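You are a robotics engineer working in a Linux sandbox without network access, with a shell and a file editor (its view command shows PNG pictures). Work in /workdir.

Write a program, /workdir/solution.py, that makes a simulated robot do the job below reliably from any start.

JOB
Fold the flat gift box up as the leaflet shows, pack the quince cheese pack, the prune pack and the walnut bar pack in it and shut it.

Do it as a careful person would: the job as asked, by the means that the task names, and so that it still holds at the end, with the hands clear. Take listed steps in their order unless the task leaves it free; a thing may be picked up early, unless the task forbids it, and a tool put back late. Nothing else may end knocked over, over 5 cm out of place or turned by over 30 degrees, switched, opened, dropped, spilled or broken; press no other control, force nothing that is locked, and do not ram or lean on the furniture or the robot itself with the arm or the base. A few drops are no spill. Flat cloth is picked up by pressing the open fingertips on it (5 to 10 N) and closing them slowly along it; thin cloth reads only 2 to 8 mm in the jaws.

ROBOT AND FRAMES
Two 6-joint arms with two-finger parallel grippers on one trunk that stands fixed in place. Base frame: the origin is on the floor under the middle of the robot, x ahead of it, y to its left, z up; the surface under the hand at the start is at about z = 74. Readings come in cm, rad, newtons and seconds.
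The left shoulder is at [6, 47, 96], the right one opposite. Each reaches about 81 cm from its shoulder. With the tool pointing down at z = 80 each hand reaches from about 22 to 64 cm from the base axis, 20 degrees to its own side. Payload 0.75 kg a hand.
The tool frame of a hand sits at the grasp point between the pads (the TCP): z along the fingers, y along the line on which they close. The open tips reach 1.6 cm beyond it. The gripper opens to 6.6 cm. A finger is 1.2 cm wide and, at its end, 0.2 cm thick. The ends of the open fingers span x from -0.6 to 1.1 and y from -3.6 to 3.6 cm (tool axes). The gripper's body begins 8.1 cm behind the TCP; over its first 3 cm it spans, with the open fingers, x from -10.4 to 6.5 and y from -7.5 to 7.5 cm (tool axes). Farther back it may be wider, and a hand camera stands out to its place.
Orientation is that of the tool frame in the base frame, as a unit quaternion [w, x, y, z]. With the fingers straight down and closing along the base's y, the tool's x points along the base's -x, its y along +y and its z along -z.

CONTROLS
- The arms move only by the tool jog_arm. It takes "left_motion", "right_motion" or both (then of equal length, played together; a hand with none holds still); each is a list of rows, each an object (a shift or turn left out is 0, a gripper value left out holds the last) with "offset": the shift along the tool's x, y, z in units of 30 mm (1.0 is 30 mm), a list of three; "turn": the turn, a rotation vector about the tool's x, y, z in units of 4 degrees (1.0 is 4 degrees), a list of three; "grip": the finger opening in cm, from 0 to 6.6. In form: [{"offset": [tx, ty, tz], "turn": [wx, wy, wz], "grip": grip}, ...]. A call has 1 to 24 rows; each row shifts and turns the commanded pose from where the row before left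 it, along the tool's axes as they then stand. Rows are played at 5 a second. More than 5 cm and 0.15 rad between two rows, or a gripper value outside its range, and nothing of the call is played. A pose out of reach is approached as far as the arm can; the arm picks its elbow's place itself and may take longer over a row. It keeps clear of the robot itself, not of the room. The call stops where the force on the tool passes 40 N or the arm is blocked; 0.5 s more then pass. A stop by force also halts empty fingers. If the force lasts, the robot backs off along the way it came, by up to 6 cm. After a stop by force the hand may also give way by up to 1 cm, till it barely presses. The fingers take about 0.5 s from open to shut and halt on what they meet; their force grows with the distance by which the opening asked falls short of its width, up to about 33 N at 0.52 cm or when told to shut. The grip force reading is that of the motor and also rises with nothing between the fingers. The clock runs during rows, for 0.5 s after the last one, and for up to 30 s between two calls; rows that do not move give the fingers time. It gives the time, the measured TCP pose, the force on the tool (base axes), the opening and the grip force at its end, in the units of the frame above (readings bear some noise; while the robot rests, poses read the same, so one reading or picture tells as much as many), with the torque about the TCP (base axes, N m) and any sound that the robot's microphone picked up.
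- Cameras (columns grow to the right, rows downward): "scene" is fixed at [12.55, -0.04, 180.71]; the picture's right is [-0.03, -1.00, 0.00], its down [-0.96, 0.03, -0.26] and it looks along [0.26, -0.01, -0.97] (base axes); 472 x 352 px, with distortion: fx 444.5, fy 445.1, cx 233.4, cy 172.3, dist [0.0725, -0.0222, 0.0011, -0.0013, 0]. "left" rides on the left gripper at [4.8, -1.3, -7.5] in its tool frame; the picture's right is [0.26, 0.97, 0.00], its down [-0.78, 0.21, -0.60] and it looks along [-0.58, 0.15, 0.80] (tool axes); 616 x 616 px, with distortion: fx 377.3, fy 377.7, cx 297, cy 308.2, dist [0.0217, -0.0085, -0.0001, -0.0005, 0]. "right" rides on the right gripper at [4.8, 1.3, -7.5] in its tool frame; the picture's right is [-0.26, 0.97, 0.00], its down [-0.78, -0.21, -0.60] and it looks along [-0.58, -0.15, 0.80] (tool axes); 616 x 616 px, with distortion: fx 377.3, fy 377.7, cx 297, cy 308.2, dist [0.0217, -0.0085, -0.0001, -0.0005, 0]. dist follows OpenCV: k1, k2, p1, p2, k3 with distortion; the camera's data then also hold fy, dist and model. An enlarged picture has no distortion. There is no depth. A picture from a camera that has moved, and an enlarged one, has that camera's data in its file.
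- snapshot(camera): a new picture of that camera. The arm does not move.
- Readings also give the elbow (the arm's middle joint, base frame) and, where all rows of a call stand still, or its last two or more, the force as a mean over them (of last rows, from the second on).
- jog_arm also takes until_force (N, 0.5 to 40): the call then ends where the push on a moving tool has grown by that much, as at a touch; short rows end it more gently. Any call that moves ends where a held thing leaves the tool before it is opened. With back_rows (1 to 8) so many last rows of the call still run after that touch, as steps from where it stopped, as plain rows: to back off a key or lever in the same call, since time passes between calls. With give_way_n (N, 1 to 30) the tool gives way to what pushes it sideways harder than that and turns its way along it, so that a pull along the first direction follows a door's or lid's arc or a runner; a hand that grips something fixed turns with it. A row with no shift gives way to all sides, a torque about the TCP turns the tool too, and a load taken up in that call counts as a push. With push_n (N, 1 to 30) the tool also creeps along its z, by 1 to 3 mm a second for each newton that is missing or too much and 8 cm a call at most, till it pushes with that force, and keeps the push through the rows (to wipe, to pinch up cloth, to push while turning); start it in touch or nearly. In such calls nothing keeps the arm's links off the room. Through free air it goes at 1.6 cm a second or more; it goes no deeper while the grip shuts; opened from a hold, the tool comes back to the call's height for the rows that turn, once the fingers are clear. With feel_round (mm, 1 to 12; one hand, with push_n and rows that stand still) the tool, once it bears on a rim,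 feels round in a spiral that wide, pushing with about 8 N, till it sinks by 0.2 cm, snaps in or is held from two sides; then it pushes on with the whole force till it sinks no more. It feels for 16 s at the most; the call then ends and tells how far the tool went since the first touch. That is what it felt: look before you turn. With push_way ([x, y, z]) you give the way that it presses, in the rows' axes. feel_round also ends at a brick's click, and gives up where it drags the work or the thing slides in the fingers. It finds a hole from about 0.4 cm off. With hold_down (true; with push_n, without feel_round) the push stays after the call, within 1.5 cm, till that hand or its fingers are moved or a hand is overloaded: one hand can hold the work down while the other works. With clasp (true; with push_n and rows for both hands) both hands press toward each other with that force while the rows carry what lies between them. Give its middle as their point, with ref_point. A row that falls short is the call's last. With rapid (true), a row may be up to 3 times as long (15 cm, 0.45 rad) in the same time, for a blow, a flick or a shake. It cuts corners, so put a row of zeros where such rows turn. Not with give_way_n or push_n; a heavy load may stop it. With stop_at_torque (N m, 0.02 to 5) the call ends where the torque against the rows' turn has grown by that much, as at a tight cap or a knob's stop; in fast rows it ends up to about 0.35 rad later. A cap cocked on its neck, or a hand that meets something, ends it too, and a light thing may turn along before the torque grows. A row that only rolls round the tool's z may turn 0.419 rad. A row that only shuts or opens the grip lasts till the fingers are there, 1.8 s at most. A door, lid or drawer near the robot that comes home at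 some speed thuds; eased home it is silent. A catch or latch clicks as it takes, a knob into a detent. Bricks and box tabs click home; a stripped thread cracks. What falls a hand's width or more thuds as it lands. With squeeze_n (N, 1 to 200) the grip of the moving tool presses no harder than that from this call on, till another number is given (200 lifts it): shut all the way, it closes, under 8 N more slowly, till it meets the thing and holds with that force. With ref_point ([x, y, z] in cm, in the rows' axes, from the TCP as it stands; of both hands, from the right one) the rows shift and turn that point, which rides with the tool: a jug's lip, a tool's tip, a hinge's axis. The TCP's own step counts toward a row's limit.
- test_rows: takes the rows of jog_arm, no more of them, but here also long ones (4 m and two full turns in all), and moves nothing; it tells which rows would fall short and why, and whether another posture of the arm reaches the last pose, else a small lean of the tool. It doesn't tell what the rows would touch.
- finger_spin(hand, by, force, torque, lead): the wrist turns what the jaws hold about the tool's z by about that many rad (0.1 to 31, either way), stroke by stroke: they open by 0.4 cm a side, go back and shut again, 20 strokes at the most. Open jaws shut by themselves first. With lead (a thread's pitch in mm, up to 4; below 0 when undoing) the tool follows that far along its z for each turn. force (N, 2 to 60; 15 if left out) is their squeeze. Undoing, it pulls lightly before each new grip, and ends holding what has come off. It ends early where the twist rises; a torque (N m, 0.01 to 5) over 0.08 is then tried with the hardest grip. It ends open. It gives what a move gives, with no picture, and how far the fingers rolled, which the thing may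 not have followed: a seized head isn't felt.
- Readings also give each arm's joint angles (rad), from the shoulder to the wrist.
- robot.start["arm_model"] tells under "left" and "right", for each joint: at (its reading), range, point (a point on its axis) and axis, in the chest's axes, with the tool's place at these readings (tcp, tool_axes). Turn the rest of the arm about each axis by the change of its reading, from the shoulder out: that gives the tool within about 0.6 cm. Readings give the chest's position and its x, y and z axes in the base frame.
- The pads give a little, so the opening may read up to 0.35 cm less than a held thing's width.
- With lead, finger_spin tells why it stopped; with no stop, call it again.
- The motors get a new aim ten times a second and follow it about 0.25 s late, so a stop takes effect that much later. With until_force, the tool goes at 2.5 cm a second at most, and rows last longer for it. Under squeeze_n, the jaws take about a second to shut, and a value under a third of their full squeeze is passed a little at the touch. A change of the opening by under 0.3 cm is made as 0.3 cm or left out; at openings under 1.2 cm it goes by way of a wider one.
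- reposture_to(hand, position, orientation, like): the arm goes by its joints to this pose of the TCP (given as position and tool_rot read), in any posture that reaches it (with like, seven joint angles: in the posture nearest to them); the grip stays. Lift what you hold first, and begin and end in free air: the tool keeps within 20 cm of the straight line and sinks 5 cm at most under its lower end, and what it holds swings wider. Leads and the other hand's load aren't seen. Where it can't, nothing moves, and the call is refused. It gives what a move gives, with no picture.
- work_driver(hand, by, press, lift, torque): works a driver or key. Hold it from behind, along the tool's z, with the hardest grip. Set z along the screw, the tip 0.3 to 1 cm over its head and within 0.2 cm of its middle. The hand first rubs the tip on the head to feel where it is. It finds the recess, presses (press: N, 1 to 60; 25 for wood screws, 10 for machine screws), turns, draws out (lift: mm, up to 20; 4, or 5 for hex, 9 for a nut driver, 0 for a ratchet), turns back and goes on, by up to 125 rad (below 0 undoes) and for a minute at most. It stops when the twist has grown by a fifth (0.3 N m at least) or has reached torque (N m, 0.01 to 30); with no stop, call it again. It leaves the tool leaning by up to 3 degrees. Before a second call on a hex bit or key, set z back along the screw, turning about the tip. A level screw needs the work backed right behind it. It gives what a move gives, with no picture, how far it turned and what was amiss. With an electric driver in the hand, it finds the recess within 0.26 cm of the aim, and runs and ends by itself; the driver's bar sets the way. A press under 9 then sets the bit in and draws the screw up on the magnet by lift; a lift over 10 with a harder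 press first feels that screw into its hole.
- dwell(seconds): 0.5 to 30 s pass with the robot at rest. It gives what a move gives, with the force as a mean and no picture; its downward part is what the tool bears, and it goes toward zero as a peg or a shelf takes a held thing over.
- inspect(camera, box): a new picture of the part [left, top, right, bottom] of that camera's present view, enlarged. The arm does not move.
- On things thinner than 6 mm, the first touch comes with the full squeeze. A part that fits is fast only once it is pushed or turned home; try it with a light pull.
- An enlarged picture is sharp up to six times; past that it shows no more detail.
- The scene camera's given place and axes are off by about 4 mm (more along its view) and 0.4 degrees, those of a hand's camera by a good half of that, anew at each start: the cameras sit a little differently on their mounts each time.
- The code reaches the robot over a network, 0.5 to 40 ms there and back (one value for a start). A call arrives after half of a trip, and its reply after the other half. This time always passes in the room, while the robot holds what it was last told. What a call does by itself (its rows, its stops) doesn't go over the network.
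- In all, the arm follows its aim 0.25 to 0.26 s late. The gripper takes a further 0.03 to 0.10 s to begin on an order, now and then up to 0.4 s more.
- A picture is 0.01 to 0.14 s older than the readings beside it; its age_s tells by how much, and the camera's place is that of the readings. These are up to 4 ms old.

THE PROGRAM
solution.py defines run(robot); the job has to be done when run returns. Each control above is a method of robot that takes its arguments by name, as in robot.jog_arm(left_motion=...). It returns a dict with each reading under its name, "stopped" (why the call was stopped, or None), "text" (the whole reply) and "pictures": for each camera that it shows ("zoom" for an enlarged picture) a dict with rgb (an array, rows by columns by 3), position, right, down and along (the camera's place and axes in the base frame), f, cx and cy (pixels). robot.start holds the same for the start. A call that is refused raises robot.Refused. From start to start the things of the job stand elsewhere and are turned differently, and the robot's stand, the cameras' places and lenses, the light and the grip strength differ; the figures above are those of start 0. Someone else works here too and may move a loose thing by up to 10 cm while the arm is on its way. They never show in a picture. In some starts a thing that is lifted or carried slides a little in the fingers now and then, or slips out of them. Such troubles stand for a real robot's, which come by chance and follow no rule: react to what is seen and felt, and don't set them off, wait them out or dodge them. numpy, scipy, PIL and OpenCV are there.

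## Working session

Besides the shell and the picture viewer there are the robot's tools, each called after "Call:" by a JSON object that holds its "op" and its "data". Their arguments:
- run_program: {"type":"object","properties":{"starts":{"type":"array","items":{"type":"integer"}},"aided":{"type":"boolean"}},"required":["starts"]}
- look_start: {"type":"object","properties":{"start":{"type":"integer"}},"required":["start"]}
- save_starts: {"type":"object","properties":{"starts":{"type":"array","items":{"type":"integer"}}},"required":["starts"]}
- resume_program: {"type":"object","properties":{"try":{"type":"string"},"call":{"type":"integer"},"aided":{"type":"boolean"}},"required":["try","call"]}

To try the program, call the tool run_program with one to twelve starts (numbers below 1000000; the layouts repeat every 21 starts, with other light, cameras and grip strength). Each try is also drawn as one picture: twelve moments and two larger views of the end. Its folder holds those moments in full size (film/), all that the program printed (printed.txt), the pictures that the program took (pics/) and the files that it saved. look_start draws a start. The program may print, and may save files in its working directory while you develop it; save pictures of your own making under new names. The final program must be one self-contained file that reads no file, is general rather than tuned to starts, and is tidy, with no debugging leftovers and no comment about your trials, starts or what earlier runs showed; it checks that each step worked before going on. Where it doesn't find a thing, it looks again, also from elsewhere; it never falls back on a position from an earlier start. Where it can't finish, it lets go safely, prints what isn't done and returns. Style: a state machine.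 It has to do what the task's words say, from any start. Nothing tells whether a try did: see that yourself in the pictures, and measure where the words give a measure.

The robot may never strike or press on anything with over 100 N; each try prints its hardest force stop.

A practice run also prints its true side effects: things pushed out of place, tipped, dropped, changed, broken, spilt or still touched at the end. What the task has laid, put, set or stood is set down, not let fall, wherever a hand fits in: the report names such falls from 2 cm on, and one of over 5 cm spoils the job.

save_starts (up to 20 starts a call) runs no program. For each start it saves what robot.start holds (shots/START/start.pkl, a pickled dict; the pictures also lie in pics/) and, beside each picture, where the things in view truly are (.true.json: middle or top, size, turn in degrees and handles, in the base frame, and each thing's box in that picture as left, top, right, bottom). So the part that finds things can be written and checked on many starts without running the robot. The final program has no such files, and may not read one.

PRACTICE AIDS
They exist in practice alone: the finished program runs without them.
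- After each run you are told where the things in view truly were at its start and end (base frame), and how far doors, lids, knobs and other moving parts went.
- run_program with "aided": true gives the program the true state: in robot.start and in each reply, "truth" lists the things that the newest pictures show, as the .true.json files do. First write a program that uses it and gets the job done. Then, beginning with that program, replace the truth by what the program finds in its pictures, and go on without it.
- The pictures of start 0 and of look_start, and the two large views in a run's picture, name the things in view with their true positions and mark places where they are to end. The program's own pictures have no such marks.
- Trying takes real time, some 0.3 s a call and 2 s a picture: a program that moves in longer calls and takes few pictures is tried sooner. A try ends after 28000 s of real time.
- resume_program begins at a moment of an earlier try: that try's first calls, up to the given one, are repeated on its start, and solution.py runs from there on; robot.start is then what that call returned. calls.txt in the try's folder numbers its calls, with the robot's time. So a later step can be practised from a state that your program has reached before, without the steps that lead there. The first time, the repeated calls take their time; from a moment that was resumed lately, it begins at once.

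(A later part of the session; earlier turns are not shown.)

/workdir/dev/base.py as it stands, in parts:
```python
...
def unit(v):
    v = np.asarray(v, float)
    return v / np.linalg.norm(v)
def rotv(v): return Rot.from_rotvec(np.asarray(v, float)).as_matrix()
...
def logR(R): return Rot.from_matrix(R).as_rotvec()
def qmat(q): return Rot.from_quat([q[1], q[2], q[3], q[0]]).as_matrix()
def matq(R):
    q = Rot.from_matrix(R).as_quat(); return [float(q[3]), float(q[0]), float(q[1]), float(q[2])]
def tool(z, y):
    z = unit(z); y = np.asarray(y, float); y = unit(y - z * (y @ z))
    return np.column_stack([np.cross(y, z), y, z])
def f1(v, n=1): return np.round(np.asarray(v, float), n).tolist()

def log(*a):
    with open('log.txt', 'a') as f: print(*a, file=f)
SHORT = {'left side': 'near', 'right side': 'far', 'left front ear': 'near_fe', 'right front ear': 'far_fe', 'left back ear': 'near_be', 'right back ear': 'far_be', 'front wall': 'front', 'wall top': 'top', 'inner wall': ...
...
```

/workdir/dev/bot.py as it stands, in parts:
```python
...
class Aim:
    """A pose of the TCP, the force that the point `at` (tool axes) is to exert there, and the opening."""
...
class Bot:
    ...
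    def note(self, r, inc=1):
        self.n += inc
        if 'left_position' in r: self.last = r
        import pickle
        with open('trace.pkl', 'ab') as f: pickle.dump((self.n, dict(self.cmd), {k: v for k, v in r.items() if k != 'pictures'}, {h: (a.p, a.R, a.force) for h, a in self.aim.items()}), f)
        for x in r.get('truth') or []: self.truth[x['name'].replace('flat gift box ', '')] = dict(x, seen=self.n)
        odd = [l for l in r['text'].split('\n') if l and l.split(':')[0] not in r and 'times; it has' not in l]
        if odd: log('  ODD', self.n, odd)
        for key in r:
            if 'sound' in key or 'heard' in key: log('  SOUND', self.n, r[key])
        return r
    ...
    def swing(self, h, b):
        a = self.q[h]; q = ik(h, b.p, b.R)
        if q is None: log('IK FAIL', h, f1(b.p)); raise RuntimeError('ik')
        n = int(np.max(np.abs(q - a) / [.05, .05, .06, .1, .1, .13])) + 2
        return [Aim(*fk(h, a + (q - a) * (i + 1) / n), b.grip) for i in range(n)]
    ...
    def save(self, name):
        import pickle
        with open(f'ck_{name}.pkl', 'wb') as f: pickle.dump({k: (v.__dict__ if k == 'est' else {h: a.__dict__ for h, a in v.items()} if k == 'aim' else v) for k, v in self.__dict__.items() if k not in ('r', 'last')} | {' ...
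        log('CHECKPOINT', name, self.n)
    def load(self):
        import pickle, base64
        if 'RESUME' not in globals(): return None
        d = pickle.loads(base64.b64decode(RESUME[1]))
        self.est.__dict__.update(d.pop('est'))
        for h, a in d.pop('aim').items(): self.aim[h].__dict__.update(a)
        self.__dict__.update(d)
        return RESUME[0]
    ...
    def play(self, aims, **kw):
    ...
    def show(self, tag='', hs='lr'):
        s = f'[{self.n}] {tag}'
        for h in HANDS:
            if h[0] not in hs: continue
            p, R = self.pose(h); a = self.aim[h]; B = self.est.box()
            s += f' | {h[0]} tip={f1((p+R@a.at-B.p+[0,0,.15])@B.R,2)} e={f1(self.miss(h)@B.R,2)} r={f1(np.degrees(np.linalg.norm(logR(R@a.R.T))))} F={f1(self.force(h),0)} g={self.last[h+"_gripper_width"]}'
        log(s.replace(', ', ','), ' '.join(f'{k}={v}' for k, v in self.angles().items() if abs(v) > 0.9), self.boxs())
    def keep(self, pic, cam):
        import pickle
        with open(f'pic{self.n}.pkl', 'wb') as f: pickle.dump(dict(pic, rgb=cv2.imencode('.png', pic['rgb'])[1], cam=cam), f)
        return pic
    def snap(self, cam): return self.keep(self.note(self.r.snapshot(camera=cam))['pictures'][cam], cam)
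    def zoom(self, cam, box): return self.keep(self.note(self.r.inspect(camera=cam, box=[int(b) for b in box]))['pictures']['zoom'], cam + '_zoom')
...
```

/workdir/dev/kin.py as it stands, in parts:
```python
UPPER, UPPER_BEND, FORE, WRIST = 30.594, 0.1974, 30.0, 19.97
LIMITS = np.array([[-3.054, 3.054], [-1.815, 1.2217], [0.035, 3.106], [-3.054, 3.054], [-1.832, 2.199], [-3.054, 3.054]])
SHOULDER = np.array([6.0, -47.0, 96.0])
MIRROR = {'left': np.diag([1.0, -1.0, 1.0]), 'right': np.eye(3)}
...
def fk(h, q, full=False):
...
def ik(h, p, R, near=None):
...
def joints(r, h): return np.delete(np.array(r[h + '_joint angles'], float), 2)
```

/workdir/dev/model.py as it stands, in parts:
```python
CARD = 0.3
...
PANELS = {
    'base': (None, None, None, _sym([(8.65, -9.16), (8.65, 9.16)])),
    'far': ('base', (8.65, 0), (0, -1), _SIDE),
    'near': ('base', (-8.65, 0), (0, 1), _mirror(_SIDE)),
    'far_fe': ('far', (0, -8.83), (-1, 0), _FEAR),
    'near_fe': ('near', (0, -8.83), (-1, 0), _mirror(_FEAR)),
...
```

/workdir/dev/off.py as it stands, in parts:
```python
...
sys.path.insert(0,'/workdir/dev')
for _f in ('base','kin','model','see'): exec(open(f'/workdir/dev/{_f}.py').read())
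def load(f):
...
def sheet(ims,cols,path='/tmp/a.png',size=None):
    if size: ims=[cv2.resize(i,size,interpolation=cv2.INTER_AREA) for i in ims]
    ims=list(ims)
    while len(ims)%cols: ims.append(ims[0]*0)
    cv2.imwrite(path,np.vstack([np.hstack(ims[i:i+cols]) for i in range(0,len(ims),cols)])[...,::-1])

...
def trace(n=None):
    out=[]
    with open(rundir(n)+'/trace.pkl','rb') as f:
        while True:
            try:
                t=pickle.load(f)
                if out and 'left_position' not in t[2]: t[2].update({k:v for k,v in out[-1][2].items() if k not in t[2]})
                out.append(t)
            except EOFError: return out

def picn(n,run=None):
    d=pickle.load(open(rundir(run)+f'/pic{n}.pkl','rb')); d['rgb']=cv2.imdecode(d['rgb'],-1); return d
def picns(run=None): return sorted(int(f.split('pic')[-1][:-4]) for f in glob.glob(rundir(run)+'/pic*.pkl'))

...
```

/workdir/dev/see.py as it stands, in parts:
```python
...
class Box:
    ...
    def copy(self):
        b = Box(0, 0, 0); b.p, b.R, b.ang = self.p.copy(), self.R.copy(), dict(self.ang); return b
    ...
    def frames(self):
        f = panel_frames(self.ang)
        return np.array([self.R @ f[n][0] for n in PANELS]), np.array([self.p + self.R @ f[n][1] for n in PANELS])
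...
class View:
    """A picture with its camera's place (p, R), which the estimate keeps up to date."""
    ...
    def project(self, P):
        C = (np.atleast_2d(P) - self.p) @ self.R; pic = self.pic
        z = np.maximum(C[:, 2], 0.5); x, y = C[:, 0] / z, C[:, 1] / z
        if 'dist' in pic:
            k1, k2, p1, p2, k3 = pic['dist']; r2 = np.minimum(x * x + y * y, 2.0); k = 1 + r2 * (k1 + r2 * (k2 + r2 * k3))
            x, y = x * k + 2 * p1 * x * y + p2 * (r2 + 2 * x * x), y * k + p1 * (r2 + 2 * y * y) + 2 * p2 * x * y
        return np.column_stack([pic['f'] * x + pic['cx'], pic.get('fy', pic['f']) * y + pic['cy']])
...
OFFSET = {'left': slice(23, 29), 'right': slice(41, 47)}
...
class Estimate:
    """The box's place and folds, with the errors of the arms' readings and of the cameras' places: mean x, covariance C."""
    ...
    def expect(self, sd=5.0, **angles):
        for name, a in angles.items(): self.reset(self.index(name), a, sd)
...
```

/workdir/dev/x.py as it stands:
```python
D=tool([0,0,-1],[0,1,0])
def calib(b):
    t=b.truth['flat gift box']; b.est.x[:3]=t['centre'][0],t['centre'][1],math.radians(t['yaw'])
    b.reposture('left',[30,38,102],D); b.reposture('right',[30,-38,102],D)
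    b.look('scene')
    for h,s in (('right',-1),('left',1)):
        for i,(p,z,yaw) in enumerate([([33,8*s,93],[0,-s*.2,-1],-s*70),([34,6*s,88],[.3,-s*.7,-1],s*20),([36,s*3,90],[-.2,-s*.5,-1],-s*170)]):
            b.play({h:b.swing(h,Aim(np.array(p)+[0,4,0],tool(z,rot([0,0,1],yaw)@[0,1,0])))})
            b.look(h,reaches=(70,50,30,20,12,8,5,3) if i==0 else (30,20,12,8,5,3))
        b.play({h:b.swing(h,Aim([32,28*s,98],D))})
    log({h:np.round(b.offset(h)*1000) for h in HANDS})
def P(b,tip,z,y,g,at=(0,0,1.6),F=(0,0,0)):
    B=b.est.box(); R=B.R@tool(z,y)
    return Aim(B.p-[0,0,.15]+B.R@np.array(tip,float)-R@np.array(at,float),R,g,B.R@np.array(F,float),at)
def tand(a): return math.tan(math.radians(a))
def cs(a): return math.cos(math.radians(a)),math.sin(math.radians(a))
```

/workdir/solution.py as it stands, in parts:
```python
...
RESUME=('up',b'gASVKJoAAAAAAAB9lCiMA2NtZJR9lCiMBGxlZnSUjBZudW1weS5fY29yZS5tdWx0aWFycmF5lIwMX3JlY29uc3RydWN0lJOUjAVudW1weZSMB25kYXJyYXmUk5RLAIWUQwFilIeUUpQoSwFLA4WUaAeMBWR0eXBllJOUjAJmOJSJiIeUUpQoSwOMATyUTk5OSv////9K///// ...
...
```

View /tmp/a.png

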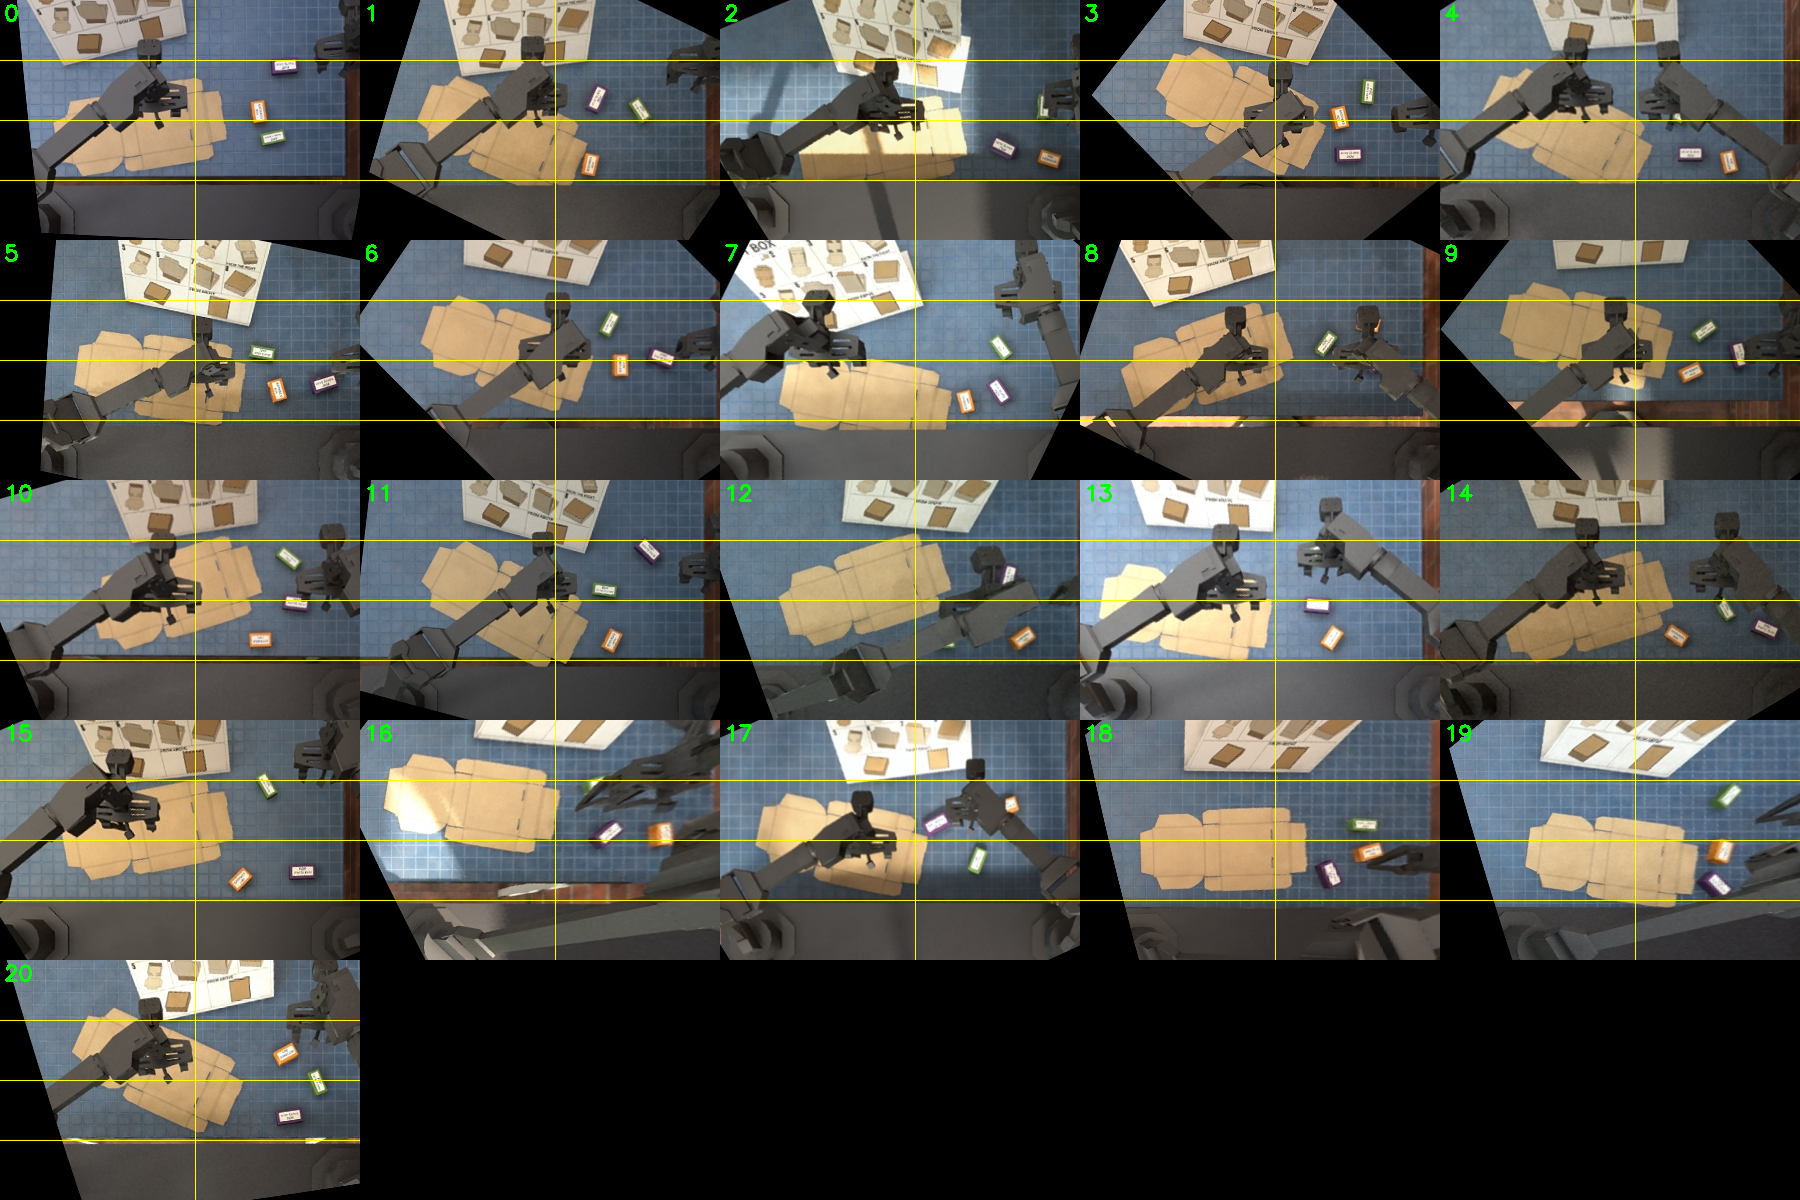

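```bash
cd /workdir/dev
cat > e1.py <<'EOF'
def run(robot):
    b = Bot(robot); b.load()
    for y,g in (([0,0,1],6.6),([1,0,0],6.6),([1,0,0],0.0)):
        a=Aim([34,4,100],tool([0,-1,-.02],y),g)
        b.play({'left':b.swing('left',a)+[a,a,a]})
        w=View(b.snap('scene'),'scene'); u=w.project([[34,16,100]])[0]
        b.zoom('scene',[u[0]-110,u[1]-82,u[0]+110,u[1]+82]); b.show('','l')
    log(robot.start.keys())
    t=robot.test_rows(left_motion=[{'offset':[0,0,1]}]); log({k:v for k,v in t.items() if k!='pictures'})
EOF
./mk x.py e1.py 10 cal
```

```text
resume 010_start5 call 20
```

Call:
{"op": "resume_program", "data": {"try": "010_start5", "call": 20, "aided": false}}

```text
start 5: the program ran to its end; ended at 65 s after 12 calls; force stops 0; side effects: none; picture: runs/017_start5/film.png
truly, at the start (base frame, cm): flat gift box middle [33.8, 5.1, 74.1], turned -8.0 degrees; quince cheese pack middle [29.9, -26.1, 75.1], turned -164.0 degrees; flat gift box inside top [33.8, 5.3, 74.3], turned -8.0 degrees; prune pack middle [32.3, -41.4, 75.1], turned -73.0 degrees; walnut bar pack middle [42.2, -21.0, 75.0], turned 80.0 degrees; flat gift box front wall middle [32.1, -6.5, 74.1], turned to -0.0 degrees (shut 90.0, open 0.0); flat gift box wall top middle [31.7, -9.3, 74.1], turned to -0.0 degrees (shut 90.0, open 0.0); flat gift box left front ear middle [21.0, -4.9, 74.1], turned to -0.0 degrees (shut 90.0, open 0.0); flat gift box left side middle [22.6, 6.7, 74.1], turned to 0.0 degrees (shut 90.0, open 0.0); flat gift box inner wall middle [31.3, -12.1, 74.1], turned to 0.0 degrees (shut 90.0, open 0.0); flat gift box right front ear middle [43.2, -8.1, 74.1], turned to -0.0 degrees (shut 90.0, open 0.0); flat gift box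 right side middle [44.9, 3.6, 74.1], turned to 0.0 degrees (shut 90.0, open 0.0); flat gift box back wall middle [35.4, 16.8, 74.1], turned to -0.0 degrees (shut 90.0, open 0.0); flat gift box left back ear middle [24.3, 18.3, 74.1], turned to 0.0 degrees (shut 90.0, open 0.0); flat gift box right back ear middle [46.5, 15.1, 74.1], turned to 0.0 degrees (shut 90.0, open 0.0); flat gift box lid middle [37.0, 27.9, 74.1], turned to 0.0 degrees (shut 90.0, open 0.0)
truly, at the end (base frame, cm): flat gift box middle [33.8, 5.1, 74.1], turned -8.0 degrees; quince cheese pack middle [29.9, -26.1, 75.1], turned -164.0 degrees; flat gift box inside top [33.8, 5.3, 74.3], turned -8.0 degrees; prune pack middle [32.3, -41.4, 75.1], turned -73.0 degrees; walnut bar pack middle [42.2, -21.0, 75.0], turned 80.0 degrees; flat gift box right side middle [44.9, 3.6, 74.1], turned to 0.0 degrees (shut 90.0, open 0.0); flat gift box front wall middle [32.1, -6.5, 74.1], turned to -0.0 degrees (shut 90.0, open 0.0); flat gift box left side middle [22.6, 6.7, 74.1], turned to 0.0 degrees (shut 90.0, open 0.0); flat gift box back wall middle [35.4, 16.8, 74.1], turned to -0.0 degrees (shut 90.0, open 0.0); flat gift box inner wall middle [31.3, -12.1, 74.1], turned to 0.0 degrees (shut 90.0, open 0.0); flat gift box wall top middle [31.7, -9.3, 74.1], turned to -0.0 degrees (shut 90.0, open 0.0); flat gift box right front ear middle [43.2, -8.1, 74.1], turned to -0.0 degrees (shut 90.0, open 0.0); flat gift box left front ear middle [21.0, -4.9, 74.1], turned to -0.0 degrees (shut 90.0, open 0.0); flat gift box right back ear middle [46.5, 15.1, 74.1], turned to 0.0 degrees (shut 90.0, open 0.0); flat gift box left back ear middle [24.3, 18.3, 74.1], turned to 0.0 degrees (shut 90.0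, open 0.0); flat gift box lid middle [37.0, 27.9, 74.1], turned to 0.0 degrees (shut 90.0, open 0.0)
truly, parts that move: flat gift box front wall turns from 90 (shut) to 0 (open) degrees: -0 at the start, -0 to -0 on the way, -0 at the end; flat gift box wall top turns from 90 (shut) to 0 (open) degrees: -0 at the start, -0 to -0 on the way, -0 at the end; flat gift box left front ear turns from 90 (shut) to 0 (open) degrees: -0 at the start, -0 to -0 on the way, -0 at the end; flat gift box left side turns from 90 (shut) to 0 (open) degrees: 0 at the start, 0 to 0 on the way, 0 at the end; flat gift box inner wall turns from 90 (shut) to 0 (open) degrees: 0 at the start, 0 to 0 on the way, 0 at the end; flat gift box right front ear turns from 90 (shut) to 0 (open) degrees: -0 at the start, -0 to -0 on the way, -0 at the end; flat gift box right side turns from 90 (shut) to 0 (open) degrees: 0 at the start, 0 to 0 on the way, 0 at the end; flat gift box back wall turns from 90 (shut) to 0 (open) degrees: -0 at the start, -0 to -0 on the way, -0 at the end
```

```bash
cd /workdir/dev; ./l; python3 - <<'EOF'
exec(open('off.py').read())
import os
T={t[0]:t for t in trace()}
ims=[]
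for n in picns():
    p=picn(n)
    if p['cam']!='scene_zoom': continue
    r=T[n][2]; q=ik('left',np.array(r['left_position']),qmat(r['left_tool_rot']),joints(r,'left'))
    P0,R=fk('left',q+np.array([7,3,0,14,-14,36])/1000); w=View(p,'scene'); S=20
    A,Z=np.meshgrid(np.arange(-13*S,13*S)/S,np.arange(-30*S,3*S)/S)
    ax=0 if not ims else 1
    u=w.project((P0+A[...,None]*R[:,ax]+Z[...,None]*R[:,2]).reshape(-1,3)).reshape(A.shape+(2,)).astype(np.float32)
    im=cv2.remap((255*(p['rgb']/255)**.6).astype(np.uint8),u[...,0],u[...,1],cv2.INTER_CUBIC)
    for a in range(-10,11,5): cv2.line(im,((a+13)*S,0),((a+13)*S,33*S),(255,255,0),1); cv2.putText(im,str(a),((a+13)*S,12),0,.45,(255,255,0),1)
    for z in range(-25,1,5): cv2.line(im,(0,(z+30)*S),(26*S,(z+30)*S),(255,255,0),1); cv2.putText(im,str(z),(0,(z+30)*S),0,.45,(255,255,0),1)
    ims.append(im)
sheet(ims,3)
EOF
```

```text
[24]  | l tip=[0.76,-2.11,26.1] e=[0.03,-0.15,0.13] r=0.4 F=[1.0,-0.0,2.0] g=6.59  box [33.8, 5.1, 74.1] -8.0 0?
[28]  | l tip=[0.68,-2.09,25.57] e=[-0.05,-0.13,-0.4] r=0.4 F=[3.0,-2.0,0.0] g=6.59  box [33.8, 5.1, 74.1] -8.0 0?
[31]  | l tip=[0.64,-2.13,25.48] e=[-0.08,-0.17,-0.49] r=0.7 F=[-1.0,0.0,-1.0] g=0.0  box [33.8, 5.1, 74.1] -8.0 0?
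dict_keys(['stopped', 'text', 'clock', 'left_position', 'left_tool_rot', 'left_force', 'left_wrist_torque', 'left_gripper_width', 'left_grasp_force', 'left_joint angles', 'left_elbow', 'right_position', 'right_tool_rot', 'right_force', 'right_wrist_torque', 'right_gripper_width', 'right_grasp_force', 'right_joint angles', 'right_elbow', "left joints allow a turn about the tool's z of", 'chest position', 'chest axes', 'pictures', 'arm_model'])
{'stopped': None, 'text': 'every row is in reach', 'every row is in reach': ''}
```

View /tmp/a.png

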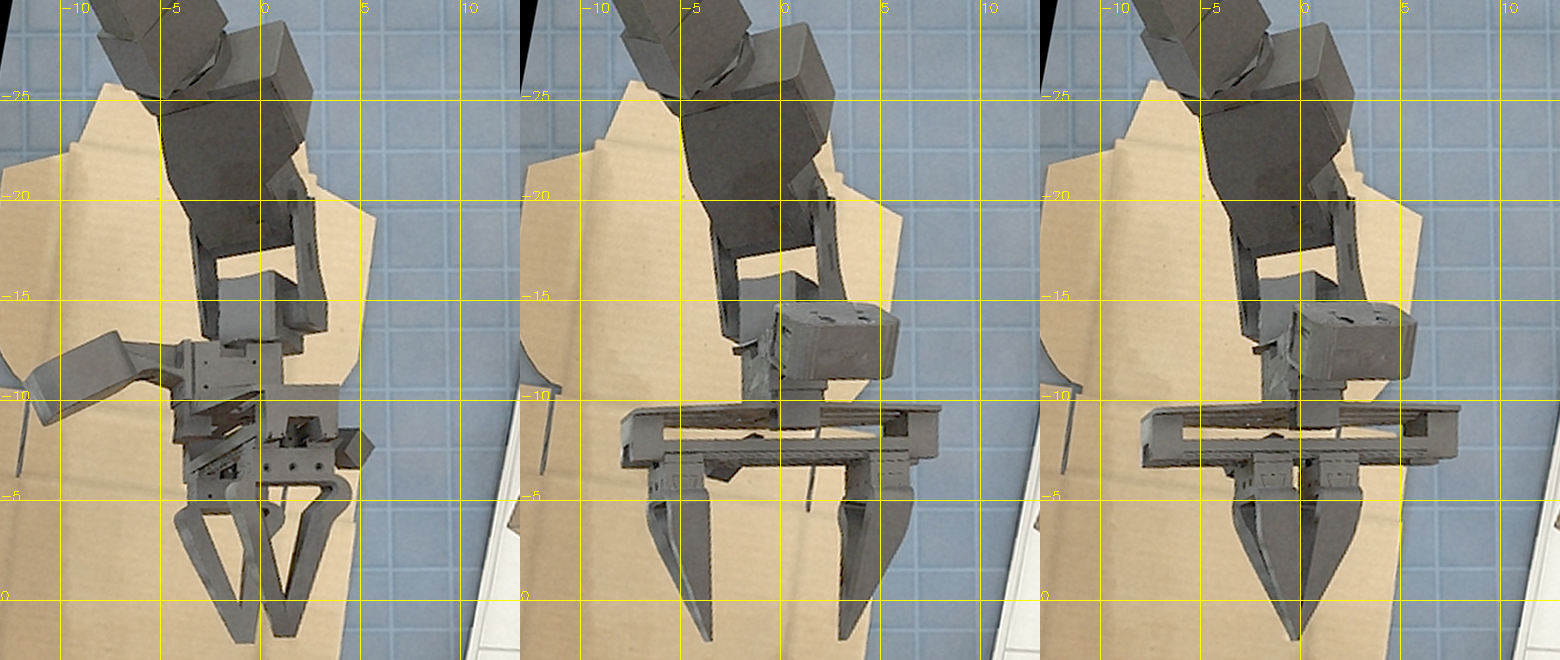

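```bash
cd /workdir/dev
cat > plan.py <<'EOF'
HANDS = ('left', 'right')
OTHER = {'left': 'right', 'right': 'left'}
TABLE, TIP = 74.0, 1.6
UP = np.array([0.0, 0.0, 1.0])
PLATE_EDGE, PLATE_Z = 17.3, (84.0, 88.0)
HAND_BALLS = np.array([[0, -5.4, -9, 2.9], [0, -1.8, -9, 2.9], [0, 1.8, -9, 2.9], [0, 5.4, -9, 2.9], [5, 0, -8.3, 2.0],
                       [-8.3, 0, -11.3, 2.9], [-4, 0, -11.5, 2.2], [0, 0, -13, 3.0], [0, 0, -17, 3.3], [0, 0, -20, 3.7]])
FINGER_BALLS = np.array([[0, 0.25, 0.9, 0.6], [0, 0.55, -0.8, 1.15], [0, 1.0, -3.0, 1.8], [0, 1.5, -5.6, 2.4]])
FINGERS = 2 * len(FINGER_BALLS)


class Aim:
    """A pose of the TCP, the opening, and the force that the point `at` (tool axes) is to exert there."""

    def __init__(self, p, R, grip=None, force=(0, 0, 0), at=(0, 0, TIP)):
        self.p, self.R, self.grip = np.array(p, float), R, grip
        self.force, self.at = np.array(force, float), np.array(at, float)

    def moved(self, shift, grip=None, force=(0, 0, 0)):
        return Aim(self.p + shift, self.R, self.grip if grip is None else grip, force, self.at)


def finger_edges(grip, sides=(1, -1)):
    """Points along the long edges of the tapering fingers, in tool axes."""
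    u = np.arange(0, 6.5, 0.1)
    return np.vstack([np.column_stack([a * (0.6 + 0.3 * u), s * (grip / 2 + t * (0.2 + 0.4 * u)), TIP - u])
                      for s in sides for a in (1, -1) for t in (0, 1)])


def arm_balls(h, q, grip):
    """Balls (x, y, z, radius) that cover the fingers, the hand and the forearm, in this order."""
    p, R, _, pts = fk(h, q, True)
    finger = FINGER_BALLS + [0, grip / 2, 0, 0]
    local = np.vstack([finger, finger * [1, -1, 1, 1], HAND_BALLS])
    along = np.linspace(0.15, 1, 7)[:, None]
    centres = np.vstack([p + local[:, :3] @ R.T, pts[3] + along * (pts[2] - pts[3])])
    return np.column_stack([centres, np.r_[local[:, 3], 4.2, 4.2, [3.6] * 5]])


def gap(a, b):
    return np.min(np.linalg.norm(a[:, None, :3] - b[None, :, :3], axis=2) - a[:, None, 3] - b[None, :, 3])


def slab_gap(balls, low, high):
    return np.min(np.linalg.norm(np.maximum(np.maximum(low - balls[:, :3], balls[:, :3] - high), 0), axis=1) - balls[:, 3])


def box_gap(balls, box):
    """How far the balls stay from the panels, each taken as the rectangle round it."""
    Rs, ts = box.frames()
    local = np.einsum('pbi,pij->pbj', balls[None, :, :3] - ts[:, None], Rs)
    out = np.maximum(np.maximum(PANEL_LOW[:, None] - local, local - PANEL_HIGH[:, None]), 0)
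    return np.min(np.linalg.norm(out, axis=2) - balls[:, 3])


PANEL_LOW = np.array([[*np.min(p[3], 0), -CARD / 2] for p in PANELS.values()])
PANEL_HIGH = np.array([[*np.max(p[3], 0), CARD / 2] for p in PANELS.values()])


class Room:
    """What stands round the work: the robot's own plate, the table and the leaflet."""

    def __init__(self):
        self.near_edge = PLATE_EDGE
        self.foot = None

    def leaflet_gap(self, balls):
        if self.foot is None:
            return 99.0
        a, b = self.foot
        along = unit(b - a)
        back = np.array([along[1], -along[0]])
        s, d = (balls[:, :2] - a) @ along, (balls[:, :2] - a) @ back
        z = balls[:, 2] - TABLE
        front = z * math.sin(0.33) - d * math.cos(0.33)
        beside = np.maximum(-s, s - np.linalg.norm(b - a))
        return np.min(np.maximum(np.maximum(front, beside), z - 27) - balls[:, 3])

    def gap(self, balls):
        plate = slab_gap(balls, np.array([-99, -99, PLATE_Z[0]]), np.array([PLATE_EDGE, 99, PLATE_Z[1]]))
        table = np.min(balls[FINGERS:, 2] - balls[FINGERS:, 3]) - TABLE
        return min(plate + 0.7, table, self.leaflet_gap(balls) - 0.3)


def ease(h, q):
    """How far a posture is from the ends of the arm's reach and of its joints, weighed like centimetres."""
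    stretch = math.sqrt(UPPER ** 2 + FORE ** 2 + 2 * UPPER * FORE * math.cos(q[2] - UPPER_BEND))
    return min(59.6 - stretch, 12 * np.min(q - LIMITS[:, 0] - 0.08), 12 * np.min(LIMITS[:, 1] - q - 0.08), 10 * (q[4] - 0.25))


def swept(h, aims, room, box=None, start=None):
    """The least room that a hand has at these aims, and the balls that it fills there."""
    q, least, balls = start, 99.0, []
    for a in aims:
        q = ik(h, a.p, a.R, q)
        if q is None:
            return -99.0, None
        balls.append(arm_balls(h, q, 6.6 if a.grip is None else a.grip))
        least = min(least, ease(h, q), room.gap(balls[-1]))
        if box is not None:
            least = min(least, box_gap(balls[-1][FINGERS:], box) + 0.5)
    return least, np.vstack(balls)
EOF
cat > arms.py <<'EOF'
STIFF = np.array([80.0, 165.0, 130.0, 22.0, 35.0, 18.0])
SLACK = np.array([0.006, 0.012, 0.006, 0.006, 0.003, 0.007])
SAG = np.array([0, 0.042, 0.031, 0.03, 0.06, 0])
DOWN = tool([0, 0, -1], [0, 1, 0])
SIDE = {'left': 1, 'right': -1}


class Setback(Exception):
    """A step did not go as planned."""


class Arms:
    """Moves the soft arms to true poses: allows for their sag, friction and reading errors, and for wanted forces."""

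    def __init__(self, robot):
        self.robot, self.last = robot, robot.start
        self.est, self.room = Estimate(), Room()
        self.sent, self.aim, self.q = {}, {}, {}
        self.slack = {h: np.zeros(6) for h in HANDS}
        self.bias = {h: np.zeros(6) for h in HANDS}
        for h in HANDS:
            self.adopt(h)

    def call(self, control, **args):
        reply = getattr(self.robot, control)(**args)
        if 'left_position' in reply:
            self.last = reply
        return reply

    def read(self, h):
        return np.array(self.last[h + '_position'], float), qmat(self.last[h + '_tool_rot'])

    def read_joints(self, h):
        q = np.delete(np.array(self.last[h + '_joint angles'], float), 2)
        exact = ik(h, *self.read(h), q)
        return q if exact is None else exact

    def opening(self, h):
        return self.last[h + '_gripper_width']

    def posture(self, h):
        return self.read_joints(h) + self.est.x[OFFSET[h]]

    def pose(self, h):
        return fk(h, self.posture(h))

    def balls(self, h):
        return arm_balls(h, self.posture(h), self.opening(h))

    def miss(self, h):
        (p, R), a = self.pose(h), self.aim[h]
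        return p - a.p + (R - a.R) @ a.at

    def adopt(self, h):
        self.sent[h], self.q[h], self.aim[h] = self.read(h), self.posture(h), Aim(*self.pose(h))
        self.slack[h][:] = 0

    def reposture(self, h, p, R):
        self.call('reposture_to', hand=h, position=[float(v) for v in p], orientation=matq(R))
        self.adopt(h)
        self.sent[h] = (np.array(p, float), R)

    def command(self, h, a):
        """The pose to be sent so that the hand comes to the aim."""
        q = ik(h, a.p, a.R, self.q[h])
        if q is None or (q < LIMITS[:, 0]).any() or (q > LIMITS[:, 1]).any():
            raise Setback('a pose is out of reach')
        self.bias[h] *= math.exp(-np.abs(q - self.q[h]).max() / 0.6)
        self.slack[h] = np.clip(self.slack[h] + 3 * (q - self.q[h]), -SLACK, SLACK)
        self.q[h] = q
        _, _, axes, pts = fk(h, q, True)
        torque = np.cross(axes, a.p + a.R @ a.at - pts) @ a.force / 100
        sag = SAG * (np.cross(axes, a.p - a.R[:, 2] * 10 - pts) @ [0, 0, -0.01])
        return fk(h, q - self.est.x[OFFSET[h]] + self.slack[h] + self.bias[h] - sag + torque / STIFF)

    def play(self, aims, **options):
        """Sends both hands through their lists of aims, a row or more for each."""
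        rows, sent = {h: [] for h in aims}, dict(self.sent)
        for i in range(max(len(v) for v in aims.values())):
            steps = {}
            for h, seq in aims.items():
                a = seq[min(i, len(seq) - 1)]
                (p, R), (p2, R2) = sent[h], self.command(h, a)
                steps[h], sent[h] = (R, p2 - p, logR(R.T @ R2), a.grip), (p2, R2)
            n = max(math.ceil(max(np.linalg.norm(d) / 4.5, np.linalg.norm(w) / 0.14, 1)) for _, d, w, _ in steps.values())
            for h, (R, d, w, grip) in steps.items():
                for j in range(n):
                    row = {'offset': ((R @ rotv(w * j / n)).T @ d / n / 3).tolist(), 'turn': (np.degrees(w) / n / 4).tolist()}
                    rows[h].append(row if grip is None else dict(row, grip=float(grip)))
        self.sent = sent
        self.aim.update({h: seq[-1] for h, seq in aims.items()})
        for k in range(0, len(rows[h]), 24):
            reply = self.call('jog_arm', **{h + '_motion': v[k:k + 24] for h, v in rows.items()}, **options)
            if reply['stopped'] or 'out of reach' in reply['text']:
                for h in aims:
                    self.adopt(h)
                raise Setback(reply['stopped'] or 'a row fell short')

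    @staticmethod
    def between(a, way, step=2.5, turn=5.5):
        """Aims in short steps from a through the way, each leg straight for its point `at`."""
        out = []
        for b in way:
            w, start, end = logR(a.R.T @ b.R), a.p + a.R @ b.at, b.p + b.R @ b.at
            n = math.ceil(max(1, np.linalg.norm(end - start) / step, math.degrees(np.linalg.norm(w)) / turn,
                              np.linalg.norm(b.force - a.force) / 6) - 1e-6)
            for t in np.arange(1, n + 1) / n:
                R = a.R @ rotv(w * t)
                grip = b.grip if None in (a.grip, b.grip) else a.grip + (b.grip - a.grip) * t
                out.append(Aim(start + (end - start) * t - R @ b.at, R, grip, a.force + (b.force - a.force) * t, b.at))
            a = b
        return out

    def go(self, ways, step=2.5, turn=5.5, **options):
        self.play({h: self.between(self.aim[h], way, step, turn) for h, way in ways.items()}, **options)

    def settle(self, h, tolerance=0.15):
        """Corrects what the hand still misses of its aim, in free air."""
        for _ in range(2):
            if np.linalg.norm(self.miss(h)) < tolerance:
                return
            d = self.q[h] - self.posture(h)
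            self.bias[h] += 0.6 * d
            self.slack[h] = np.clip(self.slack[h] + d * (np.abs(d) > 0.0015), -SLACK, SLACK)
            self.play({h: [self.aim[h]]})

    def dwell(self, seconds):
        self.call('dwell', seconds=seconds)

    def home(self, h):
        return Aim([33, 36 * SIDE[h], 102], DOWN, 6.6)

    def route(self, h, stops, grip):
        """Aims along straight lines in joint space through these postures."""
        out, a = [], self.q[h]
        for b in stops:
            n = int(np.max(np.abs(b - a) / [0.055, 0.055, 0.07, 0.12, 0.12, 0.135])) + 1
            out += [Aim(*fk(h, a + (b - a) * (i + 1) / n), grip) for i in range(n)]
            a = b
        return out

    def raised(self, h, a, height):
        """The posture of an aim lifted to this height, drawn toward the shoulder as far as reach demands."""
        q = ik(h, a.p, a.R)
        inward = unit((MIRROR[h] @ SHOULDER - a.p) * [1, 1, 0])
        for d in range(0, 20, 2):
            up = ik(h, a.p + UP * max(0, height - a.p[2]) + inward * d, a.R, q)
            if up is not None and ease(h, up) > 0.5:
                return up
        return q

    def travel(self, h, goal):
        """Takes a hand through free air to an aim, by the shortest of several ways that has room."""
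        end = ik(h, goal.p, goal.R)
        if end is None:
            raise Setback('a pose is out of reach')
        here, home = Aim(*fk(h, self.q[h])), ik(h, self.home(h).p, DOWN)
        ways = [[end]]
        for height in (86, 92, 100):
            a, b = self.raised(h, here, height), self.raised(h, goal, height)
            ways += [[a, end], [b, end], [a, b, end], [a, np.r_[home[:5], a[5]], np.r_[home[:5], b[5]], b, end]]
        other, box, best = self.balls(OTHER[h]), self.est.box(), None
        grip = self.opening(h) if goal.grip is None else goal.grip
        for stops in ways:
            aims = self.route(h, stops, goal.grip)
            rooms, q = [], self.q[h]
            for a in [here] + aims:
                q = ik(h, a.p, a.R, q)
                balls = arm_balls(h, q, grip)
                rooms.append(min(2.0, self.room.gap(balls), gap(balls, other), box_gap(balls, box), balls[:FINGERS, 2].min() - TABLE - 3))
            k = np.arange(len(rooms))
            wanted = np.minimum(2.0, np.minimum(rooms[0] + 0.3 * k, rooms[-1] + 0.3 * k[::-1]))
            cost = len(aims) + 100 * max(0, np.max(wanted - rooms) - 0.3)
            if best is None or cost < best[0]:
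                best = cost, aims
            if cost == len(aims):
                break
        self.play({h: best[1][:-1] + [goal]})
EOF
cat > dbg.py <<'EOF'
import pickle, base64
class Dbg(Job):
    def __init__(self, robot):
        self.truth = {}; self.n = 0; self.lines = []
        if 'RESUME' in globals():
            self.robot = robot
            d = pickle.loads(base64.b64decode(RESUME[1]))
            class R: start = d['last']
            Job.__init__(self, R); self.robot = robot
            self.est.__dict__.update(d.pop('est')); self.room.__dict__.update(d.pop('room'))
            for h, a in d.pop('aim').items(): self.aim[h].__dict__.update(a)
            self.__dict__.update(d); self.resumed = RESUME[0]
        else:
            Job.__init__(self, robot); self.resumed = None
        self.note(robot.start, 'start', {})
    def note(self, r, control, args):
        with open('trace.pkl', 'ab') as f: pickle.dump((self.n, dict(self.sent), {k: v for k, v in r.items() if k != 'pictures'}, {h: (a.p, a.R, a.force) for h, a in self.aim.items()}, control, self.est.x.copy()), f)
        for x in r.get('truth') or []: self.truth[x['name'].replace('flat gift box ', '')] = dict(x, seen=self.n)
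        odd = [l for l in r['text'].split('\n') if l and l.split(':')[0] not in r and 'times; it has' not in l]
        if odd: log('  ODD', self.n, odd)
        if r.get('stopped'): log('  STOP', self.n, r['stopped'][:150])
        for key in r:
            if 'sound' in key or 'heard' in key: log('  SOUND', self.n, r[key])
        if control in ('snapshot', 'inspect'):
            cam = args['camera']; pic = r['pictures'][cam if control == 'snapshot' else 'zoom']
            with open(f'pic{self.n}.pkl', 'wb') as f: pickle.dump(dict(pic, rgb=cv2.imencode('.png', pic['rgb'])[1], cam=cam + ('' if control == 'snapshot' else '_zoom'), est=dict(self.est.__dict__)), f)
    def call(self, control, **args):
        r = Job.call(self, control, **args); self.n += 1; self.note(r, control, args); return r
    def save(self, name):
        d = {k: v for k, v in self.__dict__.items() if k not in ('robot', 'last', 'est', 'aim', 'room', 'resumed')}
        d.update(est=self.est.__dict__, room=self.room.__dict__, aim={h: a.__dict__ for h, a in self.aim.items()}, last={k: v for k, v in self.last.items() if k != 'pictures'})
        with open(f'ck_{name}.pkl', 'wb') as f: pickle.dump(d, f)
        log('CK', name, self.n, 't=%d' % self.last['clock'])
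    def true_angles(self): return {SHORT[k]: v['now'] for k, v in self.truth.items() if 'now' in v}
    def angs(self, every=False):
        now = {SHORT[k] + ('' if v['seen'] == self.n else '?'): round(v['now']) for k, v in sorted(self.truth.items()) if 'now' in v}
        old = getattr(self, 'shown', {}); self.shown = {k.strip('?'): v for k, v in now.items()}
        return ' '.join(f'{k}={v}' for k, v in now.items() if (every and v) or old.get(k.strip('?'), 0) != v)
    def boxs(self):
        v = self.truth.get('flat gift box')
        if v is None: return ''
        s = f"box={v['centre'][0]},{v['centre'][1]},{v['yaw']:.0f}" + (f" tilt {v['tilt']}" if v['tilt'] else '') + ('' if v['seen'] == self.n else '?')
        old = getattr(self, 'shownbox', ''); self.shownbox = s
        return '' if s == old else s
    def show(self, tag='', hs=''):
        s = f'[{self.n}] {tag}'; B = self.est.box()
        for h in ([hs] if hs in HANDS else HANDS if hs else []):
            p, R = self.pose(h); a = self.aim[h]
            s += f' {h[0]}:{f1((p+R@a.at-B.p+[0,0,.15])@B.R,1)} e={f1(self.miss(h)@B.R,1)} F={[round(v) for v in self.last[h+"_force"]]} g={self.opening(h)}'
        log(s.replace(', ', ','), self.angs(), self.boxs())
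    def seen(self, tag, share, good):
        E = self.est; T = self.true_angles(); v = self.truth.get('flat gift box')
        bad = {n: f'{a:.0f}/{T[n]:.0f}' for n, a in E.box().ang.items() if n in T and abs(a - T[n]) > 3}
        d = f1(np.r_[E.x[:2] - v['centre'][:2], math.degrees(E.x[2]) - v['yaw']]) if v else f1(np.r_[E.x[:2], math.degrees(E.x[2])])
        log(f'[{self.n}] look {tag} {share:.2f} {good:.0f} d={d}'.replace(', ', ','), ('WRONG ' + str(bad).replace("'", '')) if bad else '', self.angs() if T else {n: round(a) for n, a in E.box().ang.items() if abs(a) > 2}, self.boxs())
        if CHEAT:
            for n in bad: E.expect(2, **{n: T[n]})
CHEAT = False
EOF
cat > mk <<'EOF'
#!/usr/bin/env python3
import sys,glob,base64,pickle,py_compile,os
os.chdir('/workdir/dev'); a=sys.argv[1:]
src='\n\n'.join(open(f).read() for f in ['base.py','kin.py','model.py','see.py','plan.py','arms.py','job.py','dbg.py']+[x for x in a if x.endswith('.py')])
rest=[x for x in a if not x.endswith('.py')]
if rest:
    f=sorted(glob.glob(f'/workdir/runs/{rest[0].zfill(3)}*/ck_{rest[1]}.pkl'))[-1]; raw=open(f,'rb').read()
    src+=f'\nRESUME=({rest[1]!r},{base64.b64encode(raw)!r})\n'; print('resume',f.split('/')[-2],'call',pickle.loads(raw)['n'])
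src+='''
_run=run
def run(robot):
    import traceback
    try: _run(robot)
    except Exception: log(traceback.format_exc()[-700:])
'''
open('../solution.py','w').write(src); py_compile.compile('../solution.py',doraise=True)
EOF
sed -i "s/for _f in ('base','kin','model','see')/for _f in ('base','kin','model','see','plan','arms','job')/" off.py
mkdir -p old; mv bot.py x.py e[2-5].py ortho.py old/
```

```text
(no output)
```

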